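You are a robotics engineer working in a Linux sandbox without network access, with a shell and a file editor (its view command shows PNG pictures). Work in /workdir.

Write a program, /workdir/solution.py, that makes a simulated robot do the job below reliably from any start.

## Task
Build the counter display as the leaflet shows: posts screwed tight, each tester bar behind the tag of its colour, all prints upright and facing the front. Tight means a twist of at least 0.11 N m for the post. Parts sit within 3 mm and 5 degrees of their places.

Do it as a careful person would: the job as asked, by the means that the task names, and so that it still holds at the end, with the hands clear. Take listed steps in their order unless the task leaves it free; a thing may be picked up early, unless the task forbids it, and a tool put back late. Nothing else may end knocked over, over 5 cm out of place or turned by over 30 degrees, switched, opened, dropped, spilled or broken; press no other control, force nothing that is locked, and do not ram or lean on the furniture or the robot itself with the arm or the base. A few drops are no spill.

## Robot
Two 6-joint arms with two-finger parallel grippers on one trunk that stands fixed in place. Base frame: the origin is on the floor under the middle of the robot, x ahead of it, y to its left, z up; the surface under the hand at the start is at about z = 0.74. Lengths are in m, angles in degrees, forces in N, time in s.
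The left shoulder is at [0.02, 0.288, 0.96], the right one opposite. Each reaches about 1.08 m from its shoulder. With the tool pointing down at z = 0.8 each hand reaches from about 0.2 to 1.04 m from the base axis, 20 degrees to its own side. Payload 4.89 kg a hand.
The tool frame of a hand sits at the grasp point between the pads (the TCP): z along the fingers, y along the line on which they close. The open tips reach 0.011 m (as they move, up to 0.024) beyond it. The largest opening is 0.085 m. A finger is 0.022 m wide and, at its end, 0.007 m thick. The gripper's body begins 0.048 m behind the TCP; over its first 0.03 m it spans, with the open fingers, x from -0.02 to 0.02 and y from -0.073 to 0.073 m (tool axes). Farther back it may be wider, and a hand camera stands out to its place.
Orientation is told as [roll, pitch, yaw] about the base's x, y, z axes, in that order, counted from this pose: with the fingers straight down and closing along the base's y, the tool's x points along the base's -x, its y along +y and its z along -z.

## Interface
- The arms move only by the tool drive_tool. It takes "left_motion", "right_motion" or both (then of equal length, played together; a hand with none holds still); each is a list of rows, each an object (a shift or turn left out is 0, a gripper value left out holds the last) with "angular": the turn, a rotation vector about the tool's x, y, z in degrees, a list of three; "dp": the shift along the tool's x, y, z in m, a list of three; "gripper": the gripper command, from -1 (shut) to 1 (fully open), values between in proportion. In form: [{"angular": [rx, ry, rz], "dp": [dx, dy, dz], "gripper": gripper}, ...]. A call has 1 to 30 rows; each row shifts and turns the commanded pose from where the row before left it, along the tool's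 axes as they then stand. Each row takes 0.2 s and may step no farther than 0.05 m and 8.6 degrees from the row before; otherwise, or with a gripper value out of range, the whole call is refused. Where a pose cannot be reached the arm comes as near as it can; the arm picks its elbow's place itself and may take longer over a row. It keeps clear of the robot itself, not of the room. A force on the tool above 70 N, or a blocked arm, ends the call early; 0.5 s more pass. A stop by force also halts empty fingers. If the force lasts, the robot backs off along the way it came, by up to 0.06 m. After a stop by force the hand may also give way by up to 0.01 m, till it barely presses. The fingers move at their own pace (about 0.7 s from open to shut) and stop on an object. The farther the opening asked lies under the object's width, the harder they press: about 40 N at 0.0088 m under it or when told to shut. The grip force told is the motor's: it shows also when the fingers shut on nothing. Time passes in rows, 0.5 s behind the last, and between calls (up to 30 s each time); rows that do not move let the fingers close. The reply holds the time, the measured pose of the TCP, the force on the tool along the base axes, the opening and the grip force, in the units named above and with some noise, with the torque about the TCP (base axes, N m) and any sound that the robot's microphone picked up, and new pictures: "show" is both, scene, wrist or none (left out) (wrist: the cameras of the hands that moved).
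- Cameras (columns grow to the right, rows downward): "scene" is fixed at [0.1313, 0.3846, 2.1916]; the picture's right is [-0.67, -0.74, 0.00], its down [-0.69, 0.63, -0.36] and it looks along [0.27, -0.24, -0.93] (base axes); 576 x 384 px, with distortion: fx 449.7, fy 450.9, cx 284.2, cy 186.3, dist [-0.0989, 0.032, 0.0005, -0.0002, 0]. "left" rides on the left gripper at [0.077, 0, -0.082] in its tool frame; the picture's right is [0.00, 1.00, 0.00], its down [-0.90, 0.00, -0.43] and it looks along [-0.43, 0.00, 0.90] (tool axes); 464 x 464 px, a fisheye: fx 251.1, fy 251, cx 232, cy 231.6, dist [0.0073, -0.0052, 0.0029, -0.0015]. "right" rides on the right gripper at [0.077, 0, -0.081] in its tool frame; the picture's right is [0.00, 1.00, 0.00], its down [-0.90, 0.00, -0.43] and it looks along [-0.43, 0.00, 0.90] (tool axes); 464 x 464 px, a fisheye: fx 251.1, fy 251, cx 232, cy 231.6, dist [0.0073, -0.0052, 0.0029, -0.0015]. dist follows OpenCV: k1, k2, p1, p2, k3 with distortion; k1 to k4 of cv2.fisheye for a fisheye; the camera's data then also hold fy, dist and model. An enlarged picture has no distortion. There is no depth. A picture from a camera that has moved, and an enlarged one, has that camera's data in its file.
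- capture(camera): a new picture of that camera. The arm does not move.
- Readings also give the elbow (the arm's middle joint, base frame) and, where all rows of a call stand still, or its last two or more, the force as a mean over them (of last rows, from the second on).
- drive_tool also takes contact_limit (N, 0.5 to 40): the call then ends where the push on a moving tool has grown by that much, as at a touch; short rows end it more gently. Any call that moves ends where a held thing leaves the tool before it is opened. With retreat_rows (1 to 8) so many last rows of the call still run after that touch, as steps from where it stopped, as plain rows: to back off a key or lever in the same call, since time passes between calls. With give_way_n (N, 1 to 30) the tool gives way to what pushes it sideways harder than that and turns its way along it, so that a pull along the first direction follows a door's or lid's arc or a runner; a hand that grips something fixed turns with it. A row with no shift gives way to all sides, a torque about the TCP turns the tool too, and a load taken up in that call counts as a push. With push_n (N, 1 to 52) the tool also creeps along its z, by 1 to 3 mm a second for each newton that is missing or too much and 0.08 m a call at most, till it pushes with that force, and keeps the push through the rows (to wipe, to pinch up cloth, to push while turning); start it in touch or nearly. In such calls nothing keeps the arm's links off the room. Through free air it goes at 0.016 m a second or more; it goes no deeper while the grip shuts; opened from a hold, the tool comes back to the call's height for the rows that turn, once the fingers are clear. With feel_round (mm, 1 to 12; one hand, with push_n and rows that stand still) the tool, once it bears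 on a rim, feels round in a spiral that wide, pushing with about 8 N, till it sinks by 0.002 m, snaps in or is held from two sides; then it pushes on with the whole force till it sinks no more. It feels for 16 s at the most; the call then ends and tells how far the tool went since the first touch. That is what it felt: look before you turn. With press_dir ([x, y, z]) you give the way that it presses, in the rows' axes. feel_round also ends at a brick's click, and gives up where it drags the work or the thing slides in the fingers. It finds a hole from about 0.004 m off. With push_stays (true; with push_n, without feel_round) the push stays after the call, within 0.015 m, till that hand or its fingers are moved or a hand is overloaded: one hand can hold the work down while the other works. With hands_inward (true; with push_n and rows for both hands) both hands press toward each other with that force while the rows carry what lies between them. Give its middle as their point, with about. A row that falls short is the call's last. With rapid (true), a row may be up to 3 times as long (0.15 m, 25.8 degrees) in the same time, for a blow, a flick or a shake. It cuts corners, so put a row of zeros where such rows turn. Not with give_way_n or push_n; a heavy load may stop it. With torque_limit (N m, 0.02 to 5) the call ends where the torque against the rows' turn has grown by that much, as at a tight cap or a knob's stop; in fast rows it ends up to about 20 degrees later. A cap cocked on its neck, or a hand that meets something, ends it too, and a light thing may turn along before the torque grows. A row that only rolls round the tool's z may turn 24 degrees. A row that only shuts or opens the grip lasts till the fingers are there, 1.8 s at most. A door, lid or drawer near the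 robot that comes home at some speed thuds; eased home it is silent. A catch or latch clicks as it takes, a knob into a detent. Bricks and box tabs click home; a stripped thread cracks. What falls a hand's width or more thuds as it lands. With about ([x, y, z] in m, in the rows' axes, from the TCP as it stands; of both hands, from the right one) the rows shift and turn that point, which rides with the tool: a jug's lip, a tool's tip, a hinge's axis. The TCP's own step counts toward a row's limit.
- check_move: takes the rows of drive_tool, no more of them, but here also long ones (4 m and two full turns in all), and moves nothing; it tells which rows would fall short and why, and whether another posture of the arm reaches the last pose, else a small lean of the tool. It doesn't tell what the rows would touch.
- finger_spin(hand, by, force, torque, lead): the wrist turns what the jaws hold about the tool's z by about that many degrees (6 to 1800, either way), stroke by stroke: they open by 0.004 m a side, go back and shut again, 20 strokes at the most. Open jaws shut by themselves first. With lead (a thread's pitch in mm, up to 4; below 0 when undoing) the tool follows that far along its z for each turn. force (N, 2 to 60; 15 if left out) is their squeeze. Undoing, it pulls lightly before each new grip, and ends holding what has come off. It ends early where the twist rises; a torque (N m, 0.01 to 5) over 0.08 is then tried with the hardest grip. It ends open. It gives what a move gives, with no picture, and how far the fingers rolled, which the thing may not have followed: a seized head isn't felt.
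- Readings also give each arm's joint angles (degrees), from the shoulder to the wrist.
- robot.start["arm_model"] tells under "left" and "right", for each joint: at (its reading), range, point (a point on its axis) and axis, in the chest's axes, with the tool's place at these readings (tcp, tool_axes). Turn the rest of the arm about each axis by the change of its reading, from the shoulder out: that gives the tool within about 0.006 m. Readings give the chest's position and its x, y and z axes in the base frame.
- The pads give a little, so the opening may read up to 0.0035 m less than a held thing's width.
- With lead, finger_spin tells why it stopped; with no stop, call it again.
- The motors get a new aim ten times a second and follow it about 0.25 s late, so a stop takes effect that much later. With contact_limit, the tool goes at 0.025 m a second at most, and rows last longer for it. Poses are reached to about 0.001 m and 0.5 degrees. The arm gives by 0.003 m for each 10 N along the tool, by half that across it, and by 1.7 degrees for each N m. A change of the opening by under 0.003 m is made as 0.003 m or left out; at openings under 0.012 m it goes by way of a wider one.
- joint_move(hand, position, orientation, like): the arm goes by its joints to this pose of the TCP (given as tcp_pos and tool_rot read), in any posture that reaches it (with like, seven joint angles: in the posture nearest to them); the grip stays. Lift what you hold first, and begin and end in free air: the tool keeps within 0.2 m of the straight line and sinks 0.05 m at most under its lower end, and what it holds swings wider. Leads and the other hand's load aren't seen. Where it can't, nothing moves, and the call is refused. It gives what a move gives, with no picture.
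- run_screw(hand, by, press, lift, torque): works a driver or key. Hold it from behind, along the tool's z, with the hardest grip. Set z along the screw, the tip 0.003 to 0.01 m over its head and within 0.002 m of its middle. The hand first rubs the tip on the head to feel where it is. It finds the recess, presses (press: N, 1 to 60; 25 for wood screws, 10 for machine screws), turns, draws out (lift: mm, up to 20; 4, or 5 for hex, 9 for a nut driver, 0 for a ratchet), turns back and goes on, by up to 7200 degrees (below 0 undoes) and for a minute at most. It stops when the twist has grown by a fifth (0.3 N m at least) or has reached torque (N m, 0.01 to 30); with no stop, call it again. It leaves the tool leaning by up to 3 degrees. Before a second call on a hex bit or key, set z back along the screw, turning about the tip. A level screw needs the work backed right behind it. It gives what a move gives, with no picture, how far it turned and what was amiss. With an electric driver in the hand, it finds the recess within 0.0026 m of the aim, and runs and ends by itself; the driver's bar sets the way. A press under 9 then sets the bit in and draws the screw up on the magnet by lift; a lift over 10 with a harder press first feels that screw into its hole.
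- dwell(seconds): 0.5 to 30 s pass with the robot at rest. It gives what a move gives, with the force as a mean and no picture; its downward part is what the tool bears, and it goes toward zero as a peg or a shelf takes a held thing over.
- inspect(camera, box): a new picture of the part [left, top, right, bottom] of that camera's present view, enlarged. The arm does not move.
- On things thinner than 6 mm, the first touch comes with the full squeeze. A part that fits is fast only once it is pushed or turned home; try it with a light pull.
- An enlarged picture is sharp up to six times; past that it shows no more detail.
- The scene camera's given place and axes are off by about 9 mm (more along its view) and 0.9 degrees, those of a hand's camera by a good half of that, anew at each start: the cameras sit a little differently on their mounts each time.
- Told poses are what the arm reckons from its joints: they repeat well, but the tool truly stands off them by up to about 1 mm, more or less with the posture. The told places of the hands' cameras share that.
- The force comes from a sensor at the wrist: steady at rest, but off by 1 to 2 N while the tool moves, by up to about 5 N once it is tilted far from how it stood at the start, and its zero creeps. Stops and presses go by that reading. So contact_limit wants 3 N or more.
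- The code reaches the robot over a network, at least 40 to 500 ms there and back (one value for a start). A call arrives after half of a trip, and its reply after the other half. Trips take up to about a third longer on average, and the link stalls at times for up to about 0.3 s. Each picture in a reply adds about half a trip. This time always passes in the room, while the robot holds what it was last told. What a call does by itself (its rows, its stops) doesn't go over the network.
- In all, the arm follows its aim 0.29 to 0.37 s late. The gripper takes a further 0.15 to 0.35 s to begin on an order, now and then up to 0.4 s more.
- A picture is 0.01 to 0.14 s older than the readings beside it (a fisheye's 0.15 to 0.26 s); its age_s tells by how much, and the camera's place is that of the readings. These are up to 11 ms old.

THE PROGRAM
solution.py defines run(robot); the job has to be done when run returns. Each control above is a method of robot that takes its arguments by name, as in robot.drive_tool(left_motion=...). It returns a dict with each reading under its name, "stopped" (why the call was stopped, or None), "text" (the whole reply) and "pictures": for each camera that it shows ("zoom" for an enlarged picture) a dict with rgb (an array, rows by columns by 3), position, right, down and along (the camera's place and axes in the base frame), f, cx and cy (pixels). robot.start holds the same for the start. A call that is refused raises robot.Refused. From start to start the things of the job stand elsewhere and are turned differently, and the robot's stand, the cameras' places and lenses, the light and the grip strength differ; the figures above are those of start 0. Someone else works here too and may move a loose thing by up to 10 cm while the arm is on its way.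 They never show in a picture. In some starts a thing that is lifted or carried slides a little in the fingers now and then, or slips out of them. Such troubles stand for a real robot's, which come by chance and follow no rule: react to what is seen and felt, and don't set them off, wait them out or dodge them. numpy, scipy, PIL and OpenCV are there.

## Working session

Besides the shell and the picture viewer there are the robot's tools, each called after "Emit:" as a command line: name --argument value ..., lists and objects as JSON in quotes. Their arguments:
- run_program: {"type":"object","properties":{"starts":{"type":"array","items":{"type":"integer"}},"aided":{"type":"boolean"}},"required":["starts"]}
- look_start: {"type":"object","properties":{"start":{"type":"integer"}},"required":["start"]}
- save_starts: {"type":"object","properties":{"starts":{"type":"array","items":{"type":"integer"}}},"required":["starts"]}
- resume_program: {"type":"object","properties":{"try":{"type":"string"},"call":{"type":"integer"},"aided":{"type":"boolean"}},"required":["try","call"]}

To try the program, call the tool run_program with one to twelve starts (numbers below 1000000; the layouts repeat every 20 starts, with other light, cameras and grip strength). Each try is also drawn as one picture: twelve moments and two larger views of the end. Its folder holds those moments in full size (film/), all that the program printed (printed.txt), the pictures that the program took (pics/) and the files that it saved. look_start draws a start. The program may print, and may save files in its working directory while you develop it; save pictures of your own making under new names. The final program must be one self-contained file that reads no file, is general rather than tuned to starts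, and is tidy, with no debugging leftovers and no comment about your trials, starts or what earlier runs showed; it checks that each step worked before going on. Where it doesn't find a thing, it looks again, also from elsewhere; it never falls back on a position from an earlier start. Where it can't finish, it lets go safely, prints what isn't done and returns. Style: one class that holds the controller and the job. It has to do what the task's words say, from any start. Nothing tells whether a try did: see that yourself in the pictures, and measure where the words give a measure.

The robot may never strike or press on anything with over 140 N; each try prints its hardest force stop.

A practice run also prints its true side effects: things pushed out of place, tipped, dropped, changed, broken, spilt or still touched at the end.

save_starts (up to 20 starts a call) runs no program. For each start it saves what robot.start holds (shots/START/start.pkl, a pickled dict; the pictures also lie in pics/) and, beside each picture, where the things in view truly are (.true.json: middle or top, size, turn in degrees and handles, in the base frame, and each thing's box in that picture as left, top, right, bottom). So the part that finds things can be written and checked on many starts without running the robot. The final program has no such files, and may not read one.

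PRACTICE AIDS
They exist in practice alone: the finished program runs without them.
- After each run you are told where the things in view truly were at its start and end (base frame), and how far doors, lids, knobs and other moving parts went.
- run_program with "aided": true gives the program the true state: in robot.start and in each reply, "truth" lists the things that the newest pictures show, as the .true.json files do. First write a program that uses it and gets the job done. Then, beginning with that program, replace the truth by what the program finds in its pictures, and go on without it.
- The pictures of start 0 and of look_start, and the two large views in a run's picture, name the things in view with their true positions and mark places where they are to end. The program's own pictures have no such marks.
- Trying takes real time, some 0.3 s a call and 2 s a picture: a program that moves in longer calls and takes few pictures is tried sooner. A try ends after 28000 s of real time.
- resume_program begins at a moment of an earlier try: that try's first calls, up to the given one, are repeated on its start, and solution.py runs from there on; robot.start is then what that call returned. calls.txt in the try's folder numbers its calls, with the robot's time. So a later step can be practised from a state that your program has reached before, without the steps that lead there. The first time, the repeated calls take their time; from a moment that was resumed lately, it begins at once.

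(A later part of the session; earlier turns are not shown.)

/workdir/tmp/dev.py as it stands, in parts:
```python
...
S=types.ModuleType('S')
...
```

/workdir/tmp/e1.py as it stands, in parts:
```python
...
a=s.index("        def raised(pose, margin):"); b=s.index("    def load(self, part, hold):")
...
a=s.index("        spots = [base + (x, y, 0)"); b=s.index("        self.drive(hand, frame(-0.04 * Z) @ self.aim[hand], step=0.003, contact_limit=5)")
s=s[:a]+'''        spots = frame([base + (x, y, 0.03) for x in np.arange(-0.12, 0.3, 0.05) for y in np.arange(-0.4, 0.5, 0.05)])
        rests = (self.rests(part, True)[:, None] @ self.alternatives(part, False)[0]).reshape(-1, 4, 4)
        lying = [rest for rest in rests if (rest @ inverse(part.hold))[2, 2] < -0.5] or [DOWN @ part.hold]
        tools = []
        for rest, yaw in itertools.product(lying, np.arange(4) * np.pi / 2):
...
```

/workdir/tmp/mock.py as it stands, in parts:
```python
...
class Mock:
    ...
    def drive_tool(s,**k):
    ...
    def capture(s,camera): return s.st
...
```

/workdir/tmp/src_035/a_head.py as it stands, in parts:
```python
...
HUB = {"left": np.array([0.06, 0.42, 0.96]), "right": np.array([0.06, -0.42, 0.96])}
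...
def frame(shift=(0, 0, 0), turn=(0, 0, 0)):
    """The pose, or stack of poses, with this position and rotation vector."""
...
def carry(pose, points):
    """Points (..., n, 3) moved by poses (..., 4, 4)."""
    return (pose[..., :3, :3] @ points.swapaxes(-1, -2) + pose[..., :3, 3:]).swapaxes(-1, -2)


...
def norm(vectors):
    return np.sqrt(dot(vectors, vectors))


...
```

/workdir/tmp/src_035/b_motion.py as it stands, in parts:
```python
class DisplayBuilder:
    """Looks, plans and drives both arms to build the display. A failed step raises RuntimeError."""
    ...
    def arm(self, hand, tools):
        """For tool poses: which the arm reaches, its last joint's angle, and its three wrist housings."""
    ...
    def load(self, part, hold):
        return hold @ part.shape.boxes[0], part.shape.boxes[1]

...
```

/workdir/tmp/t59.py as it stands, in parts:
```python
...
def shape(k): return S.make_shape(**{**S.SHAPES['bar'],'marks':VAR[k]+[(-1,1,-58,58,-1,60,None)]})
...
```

```bash
cd /workdir/tmp; cat dev.py; cat mock.py | head -60; grep -h '!stop' ../runs/03[1-5]*/log.txt | grep -v "held thing\|force\|contact" | cut -c1-200 | head -40
```

```text
import pickle,numpy as np,time,sys,os,cv2,glob
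from types import SimpleNamespace as NS
from lib import R2rpy
np.set_printoptions(precision=2,suppress=True,linewidth=200)
import types
S=types.ModuleType('S')
exec(compile(''.join(open(f).read() for f in sorted(glob.glob('/workdir/src/[a-h]_*.py'))+['/workdir/src/z_dev.py']),'all','exec'),S.__dict__)
def records(run):
    out=[]
    with open(f'/workdir/runs/{run}/keep.pkl','rb') as f:
        while 1:
            try: out.append(pickle.load(f))
            except EOFError: return out
def state(v):
    h=v['hand']; return {h+'_tcp_pos':v['tool'][:3,3],h+'_tool_rot':R2rpy(v['tool'][:3,:3]),h+'_grip_width':v['width']}
def builder(R):
    st={'clock':0,'pictures':{v['hand']:v['picture'] for v in R[0]['views']}}
    for v in R[0]['views']: st.update(state(v))
    b=S.DisplayBuilder(NS(start=st)); b.keep=lambda *a,**k:0; return b
def views(b,r):
    o=[]
    for v in r['views']:
        b.state={**b.state,**state(v)}; o.append(b.view_of(v['hand'],v['picture']))
    return o
def draw(b,view,items,sc=1,gain=True):
    im=view.raw['rgb'][...,::-1].copy()
    if gain: im=np.clip(im*(190/np.percentile(im,97)),0,255).astype(np.uint8)
    im=cv2.resize(im,None,fx=sc,fy=sc,interpolation=cv2.INTER_CUBIC)
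    for part,pose in items:
        sight=b.sights([view],part)[0]; eye=view.camera[:3,3]
        P,_,_,sh,_=S.outline(part.shape,pose,eye); px,_,_,free=b.sample(sight,P)
        for u in ((px+.5)*sc-.5)[sh&free&b.unhidden(part.shape,pose,eye)]: cv2.circle(im,(int(u[0]*16),int(u[1]*16)),11,(0,0,255),-1,cv2.LINE_AA,4)
    return im[::-1,::-1].copy()
def tile(ims,cols,out='/workdir/tmp/a.png'):
    ims=list(ims)
    while len(ims)%cols: ims.append(ims[0]*0)
    cv2.imwrite(out,np.vstack([np.hstack(ims[i:i+cols]) for i in range(0,len(ims),cols)]))
def true_parts(b,T):
    """things with poses from the truth list"""
    names={'stepped cheek':'cheek','post':'post','display shelf':'shelf','scent tag':'tag','tester soap bar':'bar','header sign':'header'}
    T=sorted([t for t in T if t['name'] in names],key=lambda t:(t['name'],t['centre'][0])); out=[]; n={}
    for t in T:
        k=names[t['name']]; i=n[k]=n.get(k,-1)+1
        p=b.thing(k,{'tag':['charcoal','rose','oat','mint'],'bar':['oat','mint','charcoal','rose']}.get(k,[None]*4)[i])
        tilt=t['tilt'] if k=='header' and t['tilt']>45 else 0
        p.pose=S.frame(t['centre'],[0,0,np.radians(t['yaw']+90)])@S.frame(turn=[0,-np.radians(tilt),0])@S.frame(-p.shape.middle); p.truth=t; out.append(p)
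    return out
def restore(b,r):
    b.mount=r['mount']; b.table=r['table']
    for t,d in zip(b.things,r['things']): t.pose,t.hold,t.placed,t.lost=d['pose'],d['hold'],d['placed'],d.get('lost',False)
    return [t for t in b.things if t.name==r.get('part')]
_restore=restore
def restore(b,r):
    o=_restore(b,r); key=tuple(t.placed and t.carrier is b.base for t in b.things)
    if getattr(b,'key',None)!=key:
        b.key=key; b.built.members=[b.base]+[t for t,k in zip(b.things,key) if k]
        b.built.shape=S.assemble([(b.base.shape,0*S.Z)]+[(t.shape,t.seat[:3,3]/S.MM) for t in b.built.members[1:]])
    return o
def held(b,r):
    """the part that a hover or seated record is about"""
    P=restore(b,r); return [p for p in P if p.placed][-1] if r['name']=='seated' else [p for p in P if not p.placed][0]
import pickle,numpy as np,time,copy,importlib,sys,os
from m7 import truth
from lib import rpy2R,R2rpy,Rot
class Mock:
    def __init__(s,i):
        s.start=pickle.load(open(f'/workdir/shots/{i}/start.pkl','rb')); s.start['truth']=truth(i); s.st=dict(s.start); s.st['stopped']=None; s.calls=0; s.rows=0
    def drive_tool(s,**k):
        s.st=dict(s.st); s.calls+=1
        for h in('left','right'):
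            rows=k.get(h+'_motion')
            if not rows: continue
            assert len(rows)<=30; s.rows+=len(rows)
            p=np.array(s.st[h+'_tcp_pos']);R=rpy2R(s.st[h+'_tool_rot'])
            for r in rows:
                assert np.linalg.norm(r.get('dp',0))<=.05 and np.linalg.norm(r.get('angular',0))<=8.6
                p=p+R@r.get('dp',[0,0,0]); R=R@Rot.from_rotvec(r.get('angular',[0,0,0]),degrees=True).as_matrix()
                if 'gripper' in r: s.st[h+'_grip_width']=.0425*(r['gripper']+1)
            s.st[h+'_tcp_pos']=p.tolist(); s.st[h+'_tool_rot']=R2rpy(R).tolist()
        return s.st
    def capture(s,camera): return s.st
    def inspect(s,camera,box):
        assert min(box)>=0 and max(box)<=464; s.box=box
        if getattr(s,'verbose',0): print(' zoom',camera,box,np.round(s.st[camera+'_tcp_pos'],2),np.round(s.st[camera+'_tool_rot']))
        return {'pictures':{'zoom':s.start['pictures'][camera]}}
 749  !stop right stopped in row 25 (right hand): the arm was blocked (forearm [0.004 -0.002 -0.128] [0.003 0.003 0.001] [0.5937, -0.0875, 0.9154] [-89.3, -1.0, 135.9]
4319  !stop left [0.001 -0. 0.012] [-0.003 -0.012 0.001] [0.7916, -0.1511, 0.8798] [-0.6, -26.9, -8.4]
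1034  !stop left [0.034 0.008 -0.061] [0.003 0.003 0.] [0.3609, -0.3251, 0.8758] [11.0, -30.0, -0.2]
1036  !stop left [0.034 0.008 -0.061] [0.003 0.003 0.] [0.3609, -0.3251, 0.8758] [11.0, -30.0, -0.2]
1115  !stop left [0.028 0.017 -0.051] [0.012 -0.004 -0.002] [0.3669, -0.335, 0.865] [20.0, -27.8, -6.8]
1116  !stop left [0.029 0.017 -0.051] [0.012 -0.004 -0.002] [0.3668, -0.335, 0.8651] [20.0, -27.8, -6.8]
1416  !stop left [0. -0.001 0.017] [-0.007 -0.022 -0.001] [0.7908, -0.1515, 0.8751] [-0.2, -26.1, -8.6]
```

```bash
cd /workdir/tmp; cat > t80.py <<'E'
from dev import *
from mock import Mock
from scipy.spatial.transform import Rotation as R
b=S.DisplayBuilder(Mock(0))
def T(p,r): return S.frame(p,R.from_euler('xyz',r,degrees=True).as_rotvec())@S.DOWN
for h,p,r in [('left',[0.7908,-0.1515,0.8751],[-0.2,-26.1,-8.6]),('left',[0.7908,-0.1525,0.8921],[-0.2,-27.4,-8.6]),('left',[0.3609,-0.3251,0.8758],[11,-30,-.2]),('left',[0.3949,-0.3171,0.8148],[11,-30,-.2]),('left',[0.3669,-0.335,0.865],[20,-27.8,-6.8])]:
    t=T(p,r)
    for back in (0,-0.02,-.07):
        g,roll,H=b.arm(h,(t@S.frame([0,0,-back]))[None]); print(p,back,g,np.degrees(roll),np.linalg.norm(H[0,2]-S.HUB[h]).round(4),H[0].round(3).tolist())
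import pickle
st=pickle.load(open('/workdir/shots/0/start.pkl','rb')); 
for j in st['arm_model']['left']['joints'] if 'joints' in st['arm_model']['left'] else [st['arm_model']['left']]: print(j)
E
python t80.py; sed -n 180,200p ../runs/035_start218/log.txt | head -3; grep -n "stand_off\|1402\|1408" ../runs/035_start218/log.txt | head
```

```text
[0.7908, -0.1515, 0.8751] 0 [ True] [-21.58] 0.74 [[0.686, -0.135, 1.092], [0.609, -0.086, 1.051], [0.68, 0.027, 1.051]]
[0.7908, -0.1515, 0.8751] -0.02 [ True] [-21.36] 0.7455 [[0.694, -0.136, 1.074], [0.617, -0.088, 1.033], [0.688, 0.025, 1.033]]
[0.7908, -0.1515, 0.8751] -0.07 [ True] [-20.83] 0.7614 [[0.716, -0.14, 1.03], [0.638, -0.092, 0.988], [0.708, 0.022, 0.988]]
[0.7908, -0.1525, 0.8921] 0 [ True] [-21.54] 0.739 [[0.681, -0.135, 1.107], [0.605, -0.086, 1.064], [0.676, 0.026, 1.064]]
[0.7908, -0.1525, 0.8921] -0.02 [ True] [-21.31] 0.7446 [[0.69, -0.136, 1.089], [0.614, -0.088, 1.046], [0.685, 0.024, 1.046]]
[0.7908, -0.1525, 0.8921] -0.07 [ True] [-20.75] 0.7605 [[0.713, -0.14, 1.045], [0.636, -0.093, 1.002], [0.706, 0.021, 1.002]]
[0.3609, -0.3251, 0.8758] 0 [ True] [-70.1] 0.7107 [[0.242, -0.371, 1.082], [0.204, -0.278, 1.08], [0.327, -0.228, 1.08]]
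[0.3609, -0.3251, 0.8758] -0.02 [ True] [-69.22] 0.7065 [[0.252, -0.367, 1.065], [0.212, -0.275, 1.062], [0.335, -0.223, 1.062]]
[0.3609, -0.3251, 0.8758] -0.07 [ True] [-67.] 0.6986 [[0.276, -0.358, 1.022], [0.234, -0.267, 1.018], [0.355, -0.211, 1.018]]
[0.3949, -0.3171, 0.8148] 0 [ True] [-67.21] 0.7034 [[0.276, -0.363, 1.021], [0.234, -0.272, 1.016], [0.355, -0.216, 1.016]]
[0.3949, -0.3171, 0.8148] -0.02 [ True] [-66.33] 0.7013 [[0.286, -0.359, 1.004], [0.243, -0.269, 0.999], [0.363, -0.211, 0.999]]
[0.3949, -0.3171, 0.8148] -0.07 [ True] [-64.13] 0.6985 [[0.31, -0.35, 0.961], [0.264, -0.261, 0.954], [0.383, -0.2, 0.954]]
[0.3669, -0.335, 0.865] 0 [ True] [-67.84] 0.7458 [[0.252, -0.405, 1.066], [0.214, -0.313, 1.077], [0.338, -0.262, 1.077]]
[0.3669, -0.335, 0.865] -0.02 [ True] [-66.94] 0.7398 [[0.261, -0.399, 1.05], [0.223, -0.307, 1.059], [0.345, -0.255, 1.059]]
[0.3669, -0.335, 0.865] -0.07 [ True] [-64.66] 0.7271 [[0.285, -0.384, 1.008], [0.243, -0.294, 1.015], [0.364, -0.238, 1.015]]
{'at': [16.94, 9.29, 0.0, 95.57, 104.86, 89.98, 16.94], 'range': [[-170.0, 170.0], [-95.0, 112.0], [0.0, 0.0], [2.0, 164.0], [-66.0, 273.0], [-170.0, 170.0], [-175.0, 175.0]], 'point': [[0.06, 0.42, 0.0], [0.0198, 0.288, 0.0], [0.0198, 0.288, 0.0], [0.1236, 0.3933, 0.4194], [0.4861, 0.2829, 0.3189], [0.449, 0.1614, 0.3189], [0.5447, 0.1322, 0.2189]], 'axis': [[0.0, 0.0, -1.0], [0.2914, 0.9566, 0.0], [0.0, 0.0, 0.0], [0.2914, 0.9566, 0.0], [-0.2914, -0.9566, 0.0], [0.9566, -0.2914, 0.0001], [0.0, 0.0003, 1.0]], 'slides': [False, False, False, False, False, False, False], 'tcp': [0.5447, 0.1322, 0.0769], 'tool_axes': [[-1.0, 0.0, 0.0], [0.0, 1.0, -0.0003], [0.0, -0.0003, -1.0]]}
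1352  hold oat bar 0.44 [-0.3 -0.2 0.9] [0.1 -0.3 -0.3] 
1352  follow shelf 0.68 [-0. 0.2 -0.5] [0. 0. 0.] 
1360  peck [0. 0.] [-0.5 0. 0.6] [1.0, 0.1, -0.5]
```

```bash
cd /workdir; cat > solution.py <<'E'
import numpy as np
def run(robot):
    s=robot.start; print(s['left_tcp_pos'],s['left_tool_rot'],s['left_joint angles'],s['right_tcp_pos'])
    print(robot.check_move(left_motion=[{"dp":[0,0,0.01]}]*7)['text'])
    for i in range(8):
        r=robot.drive_tool(left_motion=[{"dp":[0,0,0.0045]}]*2+[{"dp":[0,0,0]}]*2)
        print(r['left_tcp_pos'],r['left_tool_rot'],r['left_joint angles'],r['left_elbow'],r['left_force'],r['stopped'])
    robot.capture(camera='scene')
    # right hand looks at the left wrist
    from scipy.spatial.transform import Rotation as R
    for pos,rot in (([0.62,-0.42,1.05],[70,0,0]),([0.85,-0.42,1.0],[75,0,25])):
        try:
            r=robot.joint_move(hand='right',position=pos,orientation=rot); print(r['text'][:300])
            robot.capture(camera='right')
        except robot.Refused as e: print(e)
E
grep -n "^47[6-9]\|^48[0-3]" runs/035_start218/calls.txt
```

```text
476:476 1402.9 s drive_tool
477:477 1408.8 s drive_tool
478:478 1408.9 s capture
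479:479 1409.0 s inspect
480:480 1412.8 s drive_tool
481:481 1413.9 s drive_tool
482:482 1416.0 s drive_tool
483:483 1421.9 s drive_tool
```

Emit:
resume_program --try "035_start218" --call 479

```text
start 218: the program ran to its end; ended at 1424 s after 13 calls; force stops 0; side effects: show post is still touched; picture: runs/036_start218/film.png
truly, at the start (base frame, m): stepped cheek middle [0.598, 0.359, 0.801], turned -88.0 degrees; stepped cheek middle [0.6, 0.313, 0.801], turned -88.0 degrees; display shelf middle [0.592, 0.521, 0.757], turned 2.0 degrees; tester soap bar middle [0.548, -0.171, 0.78], turned -90.0 degrees; scent tag middle [0.661, -0.272, 0.763], turned -90.0 degrees; tester soap bar middle [0.66, -0.171, 0.78], turned -90.0 degrees; scent tag middle [0.549, -0.272, 0.763], turned -90.0 degrees; display shelf middle [0.595, 0.433, 0.757], turned 2.0 degrees; tester soap bar middle [0.604, -0.171, 0.78], turned -90.0 degrees; scent tag middle [0.493, -0.273, 0.763], turned -90.0 degrees; tester soap bar middle [0.492, -0.172, 0.78], turned -90.0 degrees; scent tag middle [0.605, -0.272, 0.763], turned -90.0 degrees; header sign middle [0.83, -0.158, 0.791], turned -9.0 degrees; post middle [0.508, -0.34, 0.851], turned 90.0 degrees; post middle [0.588, -0.339, 0.851], turned 90.0 degrees; goods board middle [0.608, -0.231, 0.751], turned -90.0 degrees
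truly, at the end (base frame, m): stepped cheek middle [0.622, -0.057, 0.798], turned -90.0 degrees; stepped cheek middle [0.621, 0.215, 0.798], turned -90.0 degrees; display shelf middle [0.658, 0.079, 0.844], turned -90.0 degrees; tester soap bar middle [0.597, 0.143, 0.812], turned -90.0 degrees; scent tag middle [0.565, 0.142, 0.796], turned -89.0 degrees; tester soap bar middle [0.596, 0.014, 0.812], turned -90.0 degrees; scent tag middle [0.566, 0.014, 0.796], turned -90.0 degrees; display shelf middle [0.585, 0.078, 0.784], turned -90.0 degrees; tester soap bar middle [0.669, 0.144, 0.871], turned -90.0 degrees; scent tag middle [0.638, 0.143, 0.855], turned -89.0 degrees; tester soap bar middle [0.669, 0.016, 0.871], turned -90.0 degrees; scent tag middle [0.638, 0.015, 0.855], turned -90.0 degrees; header sign middle [0.83, -0.158, 0.791], turned -9.0 degrees; post middle [0.726, -0.031, 0.861], turned 68.0 degrees; post middle [0.725, 0.189, 0.861], turned 62.0 degrees; goods board middle [0.608, -0.231, 0.751], turned -90.0 degrees
[0.7938, -0.1507, 0.8933] [-0.5, -27.5, -8.5] [32.3, 57.7, 0.0, 50.5, 133.9, 100.3, 21.3] [0.3796, -0.4489, 1.1004]
every row is in reach
[0.7979, -0.1516, 0.8854] [-0.5, -27.5, -8.5] [32.2, 58.8, 0.0, 49.6, 134.1, 100.3, 21.2] [0.3639, 0.2209, 1.1799] [0.3, 0.6, -0.1] None
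[0.8024, -0.1518, 0.8771] [-0.5, -27.5, -8.5] [32.0, 59.9, 0.0, 48.7, 134.3, 100.2, 21.1] [0.3681, 0.2189, 1.173] [0.1, 1.0, 0.1] None
[0.8064, -0.1529, 0.8698] [-0.5, -27.5, -8.5] [31.9, 61.0, 0.0, 47.7, 134.4, 100.1, 21.0] [0.372, 0.218, 1.1658] [-0.2, 0.0, 0.3] None
[0.8106, -0.153, 0.8615] [-0.5, -27.5, -8.5] [31.8, 62.0, 0.0, 46.9, 134.6, 100.1, 20.9] [0.3749, 0.2161, 1.159] [0.3, 1.0, 0.0] None
[0.8145, -0.1541, 0.8537] [-0.5, -27.5, -8.5] [31.7, 63.1, 0.0, 45.8, 134.7, 100.1, 20.8] [0.3791, 0.215, 1.1522] [0.4, 0.8, -0.1] None
[0.8185, -0.1552, 0.8458] [-0.5, -27.5, -8.5] [31.6, 64.3, 0.0, 44.7, 134.8, 100.0, 20.7] [0.382, 0.213, 1.1439] [0.2, 0.6, -0.1] None
[0.8225, -0.1552, 0.8376] [-0.5, -27.5, -8.5] [31.5, 65.4, 0.0, 43.7, 134.9, 100.0, 20.6] [0.386, 0.2119, 1.137] [0.2, 0.9, -0.3] None
[0.8274, -0.1568, 0.8386] [-0.7, -28.1, -8.3] [31.4, 66.3, 0.0, 42.2, 134.8, 100.0, 20.6] [0.3878, 0.2111, 1.1311] [0.6, 0.9, 0.0] None
clock: 1424.0
left_tcp_pos: [0.8272, -0.1566, 0.8384]
left_tool_rot: [-0.7, -28.1, -8.4]
left_force: [0.0, 0.7, -0.5]
left_torque: [-0.08, -0.05, -0.04]
left_grip_width: 0.026
left_finger_force: 0.1
left_joint angles: [31.4, 66.2, 0.0, 42.3, 134.9, 99.9, 20.5]
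left_elbow: [0.3878, 0.2111, 1.1311]
ri
it found no way there; nothing moved
```

```bash
cd /workdir; ls runs/036_start218/pics runs/036_start218/film; python - <<'E'
import cv2,glob,numpy as np
f=sorted(glob.glob('runs/036_start218/pics/*.png')); print(f)
ims=[cv2.imread(x) for x in f[-2:]]
ims=[cv2.resize(i,None,fx=900/i.shape[0],fy=900/i.shape[0],interpolation=cv2.INTER_CUBIC) for i in ims]
cv2.imwrite('tmp/a.png',ims[-1]); cv2.imwrite('tmp/b.png',ims[0])
E
```

```text
runs/036_start218/film:
00_0s.png
01_38s.png
02_80s.png
03_147s.png
04_211s.png
05_302s.png
06_381s.png
07_595s.png
08_812s.png
09_1004s.png
10_1382s.png
11_1424s.png

runs/036_start218/pics:
528_zoom.json
528_zoom.png
538_scene.json
538_scene.png
540_right.json
540_right.png
['runs/036_start218/pics/528_zoom.png', 'runs/036_start218/pics/538_scene.png', 'runs/036_start218/pics/540_right.png']
```

View /workdir/tmp/a.png

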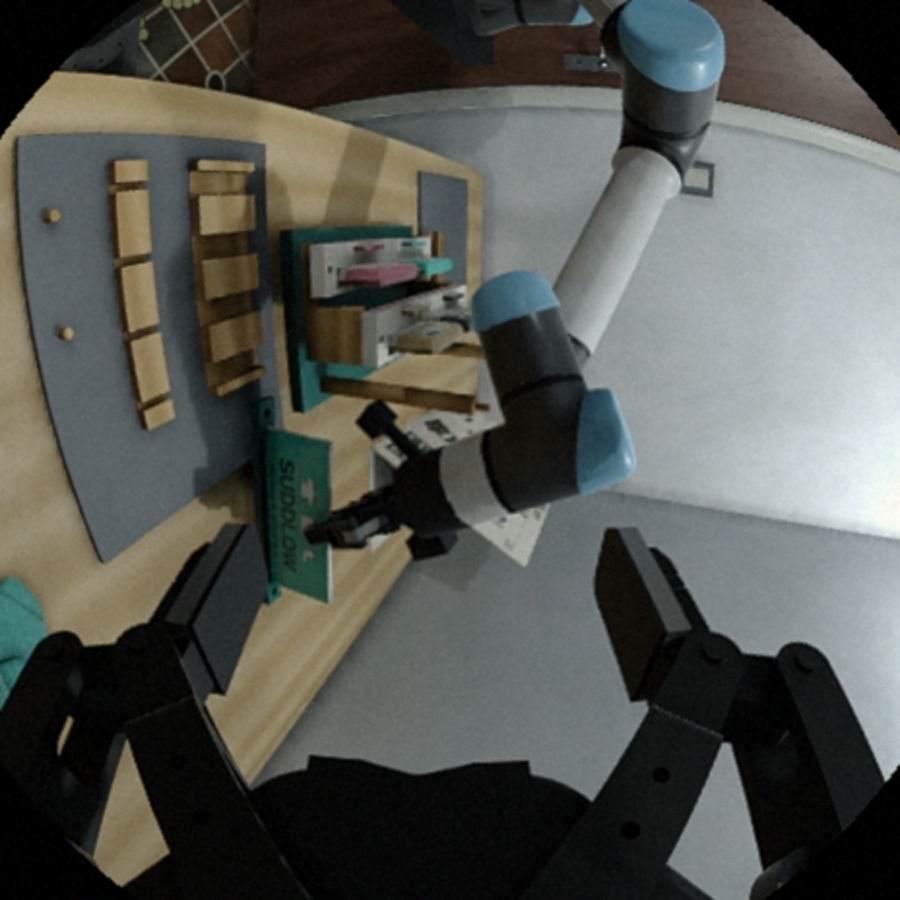

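```bash
cd /workdir/tmp; cat > t81.py <<'E'
from dev import *
from mock import Mock
from scipy.spatial.transform import Rotation as R
import pickle
m=pickle.load(open('/workdir/shots/18/start.pkl','rb'))['arm_model']['left']
def fk(q):
    T=np.eye(4); P=[];A=[]
    for a,at,p,ax in zip(q,m['at'],m['point'],m['axis']):
        p=np.array(p)+[0,0,.96]; ax=np.array(ax)
        P.append(S.carry(T,p[None])[0]);A.append(T[:3,:3]@ax)
        T=T@S.frame(p)@S.frame(turn=np.radians(a-at)*ax)@S.frame(-p)
    return np.array(P),np.array(A),S.carry(T,(np.array(m['tcp'])+[0,0,.96])[None])[0]
np.set_printoptions(precision=4)
b=S.DisplayBuilder(Mock(0))
for q,p,r in (([31.5,65.4,0,43.7,134.9,100,20.6],[0.8225,-0.1552,0.8376],[-0.5,-27.5,-8.5]),([31.4,66.3,0,42.2,134.8,100,20.6],[0.8274,-0.1568,0.8386],[-0.7,-28.1,-8.3])):
    P,A,t=fk(q); print(P,t)
    for tip in ([.725,-.031,.9635],[.725,-.031,.9485]):
      for j in (4,5,6):
        d=np.array(tip)-P[j]; al=d@A[j]; print(j,'along %.4f perp %.4f'%(al,np.linalg.norm(d-al*A[j])),d-al*A[j])
    print(b.arm('left',(S.frame(p,R.from_euler('xyz',r,degrees=True).as_rotvec())@S.DOWN)[None])[2])
E
python t81.py
```

```text
[[ 0.06    0.42    0.96  ]
 [-0.0121  0.3023  0.96  ]
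 [-0.0121  0.3023  0.96  ]
 [ 0.3858  0.2121  1.1369]
 [ 0.7017  0.0186  1.0087]
 [ 0.6353 -0.0897  1.0086]
 [ 0.7577 -0.1443  0.9635]] [ 0.8225 -0.1552  0.8376]
4 along 0.0301 perp 0.0643 [ 0.039  -0.0239 -0.0452]
5 along 0.0216 perp 0.1143 [ 0.0731  0.0689 -0.0546]
6 along 0.0235 perp 0.1156 [-0.022   0.1115 -0.0209]
4 along 0.0301 perp 0.0756 [ 0.039  -0.0239 -0.0602]
5 along 0.0151 perp 0.1220 [ 0.0782  0.0658 -0.0667]
6 along 0.0102 perp 0.1185 [-0.0281  0.1126 -0.0241]
[[[ 0.7123 -0.1366  1.0522]
  [ 0.6355 -0.0895  1.0088]
  [ 0.7053  0.0241  1.0088]]]
[[ 0.06    0.42    0.96  ]
 [-0.0119  0.3022  0.96  ]
 [-0.0119  0.3022  0.96  ]
 [ 0.3885  0.2112  1.1308]
 [ 0.7058  0.0176  1.0065]
 [ 0.6396 -0.0908  1.0064]
 [ 0.7625 -0.1454  0.9625]] [ 0.8283 -0.1567  0.837 ]
4 along 0.0315 perp 0.0598 [ 0.0356 -0.0217 -0.043 ]
5 along 0.0184 perp 0.1113 [ 0.0713  0.0684 -0.0511]
6 along 0.0273 perp 0.1173 [-0.0249  0.1123 -0.0231]
4 along 0.0315 perp 0.0714 [ 0.0356 -0.0217 -0.058 ]
5 along 0.0117 perp 0.1187 [ 0.0764  0.0653 -0.0631]
6 along 0.0141 perp 0.1204 [-0.031   0.1133 -0.0264]
[[[ 0.715  -0.1374  1.0521]
  [ 0.6387 -0.0906  1.0076]
  [ 0.7083  0.023   1.0076]]]
```

```bash
cd /workdir; grep -H -A1 '!advance' runs/0[23]*/log.txt | cut -c6-200 | sed 's/stopped in row//; s/the push on the tool has changed by as much as//' | cut -c1-190 | head -70
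```

```text
028_start106/log.txt:1446  !advance  14 (left hand): the force on the tool changed by as much as was asked; the commanded pose now lies on the row's line, as far along as the tool g
028_start106/log.txt:1447  !advance  2 (left hand): the force on the tool changed by as much as was asked; the commanded pose now lies on the row's line, as far along as the tool go
028_start106/log.txt-1450  TROUBLE the left hand met something on its way to the shelf

029_start113/log.txt:2347  !advance  16 (left hand): the force on the tool changed by as much as was asked; the commanded pose now lies on the row's line, as far along as the tool g
029_start113/log.txt:2348  !advance  1 (left hand): the force on the tool changed by as much as was asked; the commanded pose now lies on the row's line, as far along as the tool go
029_start113/log.txt-2351  TROUBLE the left hand met something on its way to the charcoal tag

029_start113/log.txt:3603  !advance  13 (right hand): the force on the tool changed by as much as was asked; the commanded pose now lies on the row's line, as far along as the tool 
029_start113/log.txt:3604  !advance  3 (right hand): the force on the tool changed by as much as was asked; the commanded pose now lies on the row's line, as far along as the tool g
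029_start113/log.txt-3607  TROUBLE the right hand met something on its way to the mint bar

034_start198/log.txt:3714  !advance  15 (right hand): the force on the tool changed by as much as was asked; the commanded pose now lies on the row's line, as far along as the tool 
034_start198/log.txt:3715  !advance  3 (right hand): the force on the tool changed by as much as was asked; the commanded pose now lies on the row's line, as far along as the tool g
034_start198/log.txt-3717  TROUBLE the right hand met something on its way to the rose bar

034_start198/log.txt:3759  !advance  14 (right hand): the force on the tool changed by as much as was asked; the commanded pose now lies on the row's line, as far along as the tool 
034_start198/log.txt:3761  !advance  3 (right hand): the force on the tool changed by as much as was asked; the commanded pose now lies on the row's line, as far along as the tool g
034_start198/log.txt-3763  TROUBLE the right hand met something on its way to the rose bar

034_start198/log.txt:3796  !advance  14 (right hand): the force on the tool changed by as much as was asked; the commanded pose now lies on the row's line, as far along as the tool 
034_start198/log.txt:3797  !advance  3 (right hand): the force on the tool changed by as much as was asked; the commanded pose now lies on the row's line, as far along as the tool g
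034_start198/log.txt-3799  TROUBLE the right hand met something on its way to the rose bar

034_start198/log.txt:3840  !advance  14 (right hand): the force on the tool changed by as much as was asked; the commanded pose now lies on the row's line, as far along as the tool 
034_start198/log.txt:3841  !advance  3 (right hand): the force on the tool changed by as much as was asked; the commanded pose now lies on the row's line, as far along as the tool g
034_start198/log.txt-3843  TROUBLE the right hand met something on its way to the rose bar

034_start198/log.txt:4315  !advance None [0.1 0.3 -7.2] [2.5 7. 2.8] [-1.4, -0.4, 0.7]
034_start198/log.txt:4317  !advance None [-1.2 -1. -6.1] [0.7 5.5 -6.7] [-1.0, -0.6, 0.9]
034_start198/log.txt-4319  !stop left [0.001 -0. 0.012] [-0.003 -0.012 0.001] [0.7916, -0.1511, 0.8798] [-0.6, -26.9, -8.4]

034_start200/log.txt:1034  !advance None [34.2 8.5 -61.3] [2.9 3.5 0.2] [0.9, -3.3, 1.6]
034_start200/log.txt-1036  !stop left [0.034 0.008 -0.061] [0.003 0.003 0.] [0.3609, -0.3251, 0.8758] [11.0, -30.0, -0.2]
034_start200/log.txt:1036  !advance None [34.2 8.5 -61.3] [2.9 3.5 0.2] [1.0, -3.3, 1.4]
034_start200/log.txt-1037  TROUBLE the left hand met something on its way to the post

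034_start200/log.txt:1115  !advance None [28.5 16.6 -51.] [12. -3.6 -1.8] [0.9, -3.1, 1.5]
034_start200/log.txt-1116  !stop left [0.029 0.017 -0.051] [0.012 -0.004 -0.002] [0.3668, -0.335, 0.8651] [20.0, -27.8, -6.8]
034_start200/log.txt:1116  !advance None [28.6 16.6 -51.1] [12. -3.6 -1.8] [1.1, -3.3, 1.6]
034_start200/log.txt-1118  TROUBLE the left hand met something on its way to the post

034_start206/log.txt:1612  !advance  15 (left hand): the force on the tool changed by as much as was asked; the commanded pose now lies on the row's line, as far along as the tool g
034_start206/log.txt:1614  !advance  2 (left hand): the force on the tool changed by as much as was asked; the commanded pose now lies on the row's line, as far along as the tool go
034_start206/log.txt-1616  TROUBLE the left hand met something on its way to the mint tag

034_start206/log.txt:1713  !advance  15 (left hand): the force on the tool changed by as much as was asked; the commanded pose now lies on the row's line, as far along as the tool g
034_start206/log.txt:1715  !advance  2 (left hand): the force on the tool changed by as much as was asked; the commanded pose now lies on the row's line, as far along as the tool go
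034_start206/log.txt-1717  TROUBLE the left hand met something on its way to the mint tag

034_start209/log.txt: 724  !advance  15 (left hand): the force on the tool changed by as much as was asked; the commanded pose now lies on the row's line, as far along as the tool g
034_start209/log.txt: 725  !advance  2 (left hand): the force on the tool changed by as much as was asked; the commanded pose now lies on the row's line, as far along as the tool go
034_start209/log.txt- 727  TROUBLE the left hand met something on its way to the cheek

034_start211/log.txt:2683  !advance  14 (right hand): the force on the tool changed by as much as was asked; the commanded pose now lies on the row's line, as far along as the tool 
034_start211/log.txt-2686  shut right 0.0213 40.1 [-1.5, -0.3, 0.6]

035_start218/log.txt:1413  !advance None [-1.3 0.4 -9.5] [5.5 10.1 -0.1] [0.7, 1.2, 0.0]
035_start218/log.txt:1414  !advance None [-1.3 0.8 -9.2] [5.7 11.8 -0.1] [0.5, 0.9, 0.2]
035_start218/log.txt-1416  !stop left [0. -0.001 0.017] [-0.007 -0.022 -0.001] [0.7908, -0.1515, 0.8751] [-0.2, -26.1, -8.6]
```

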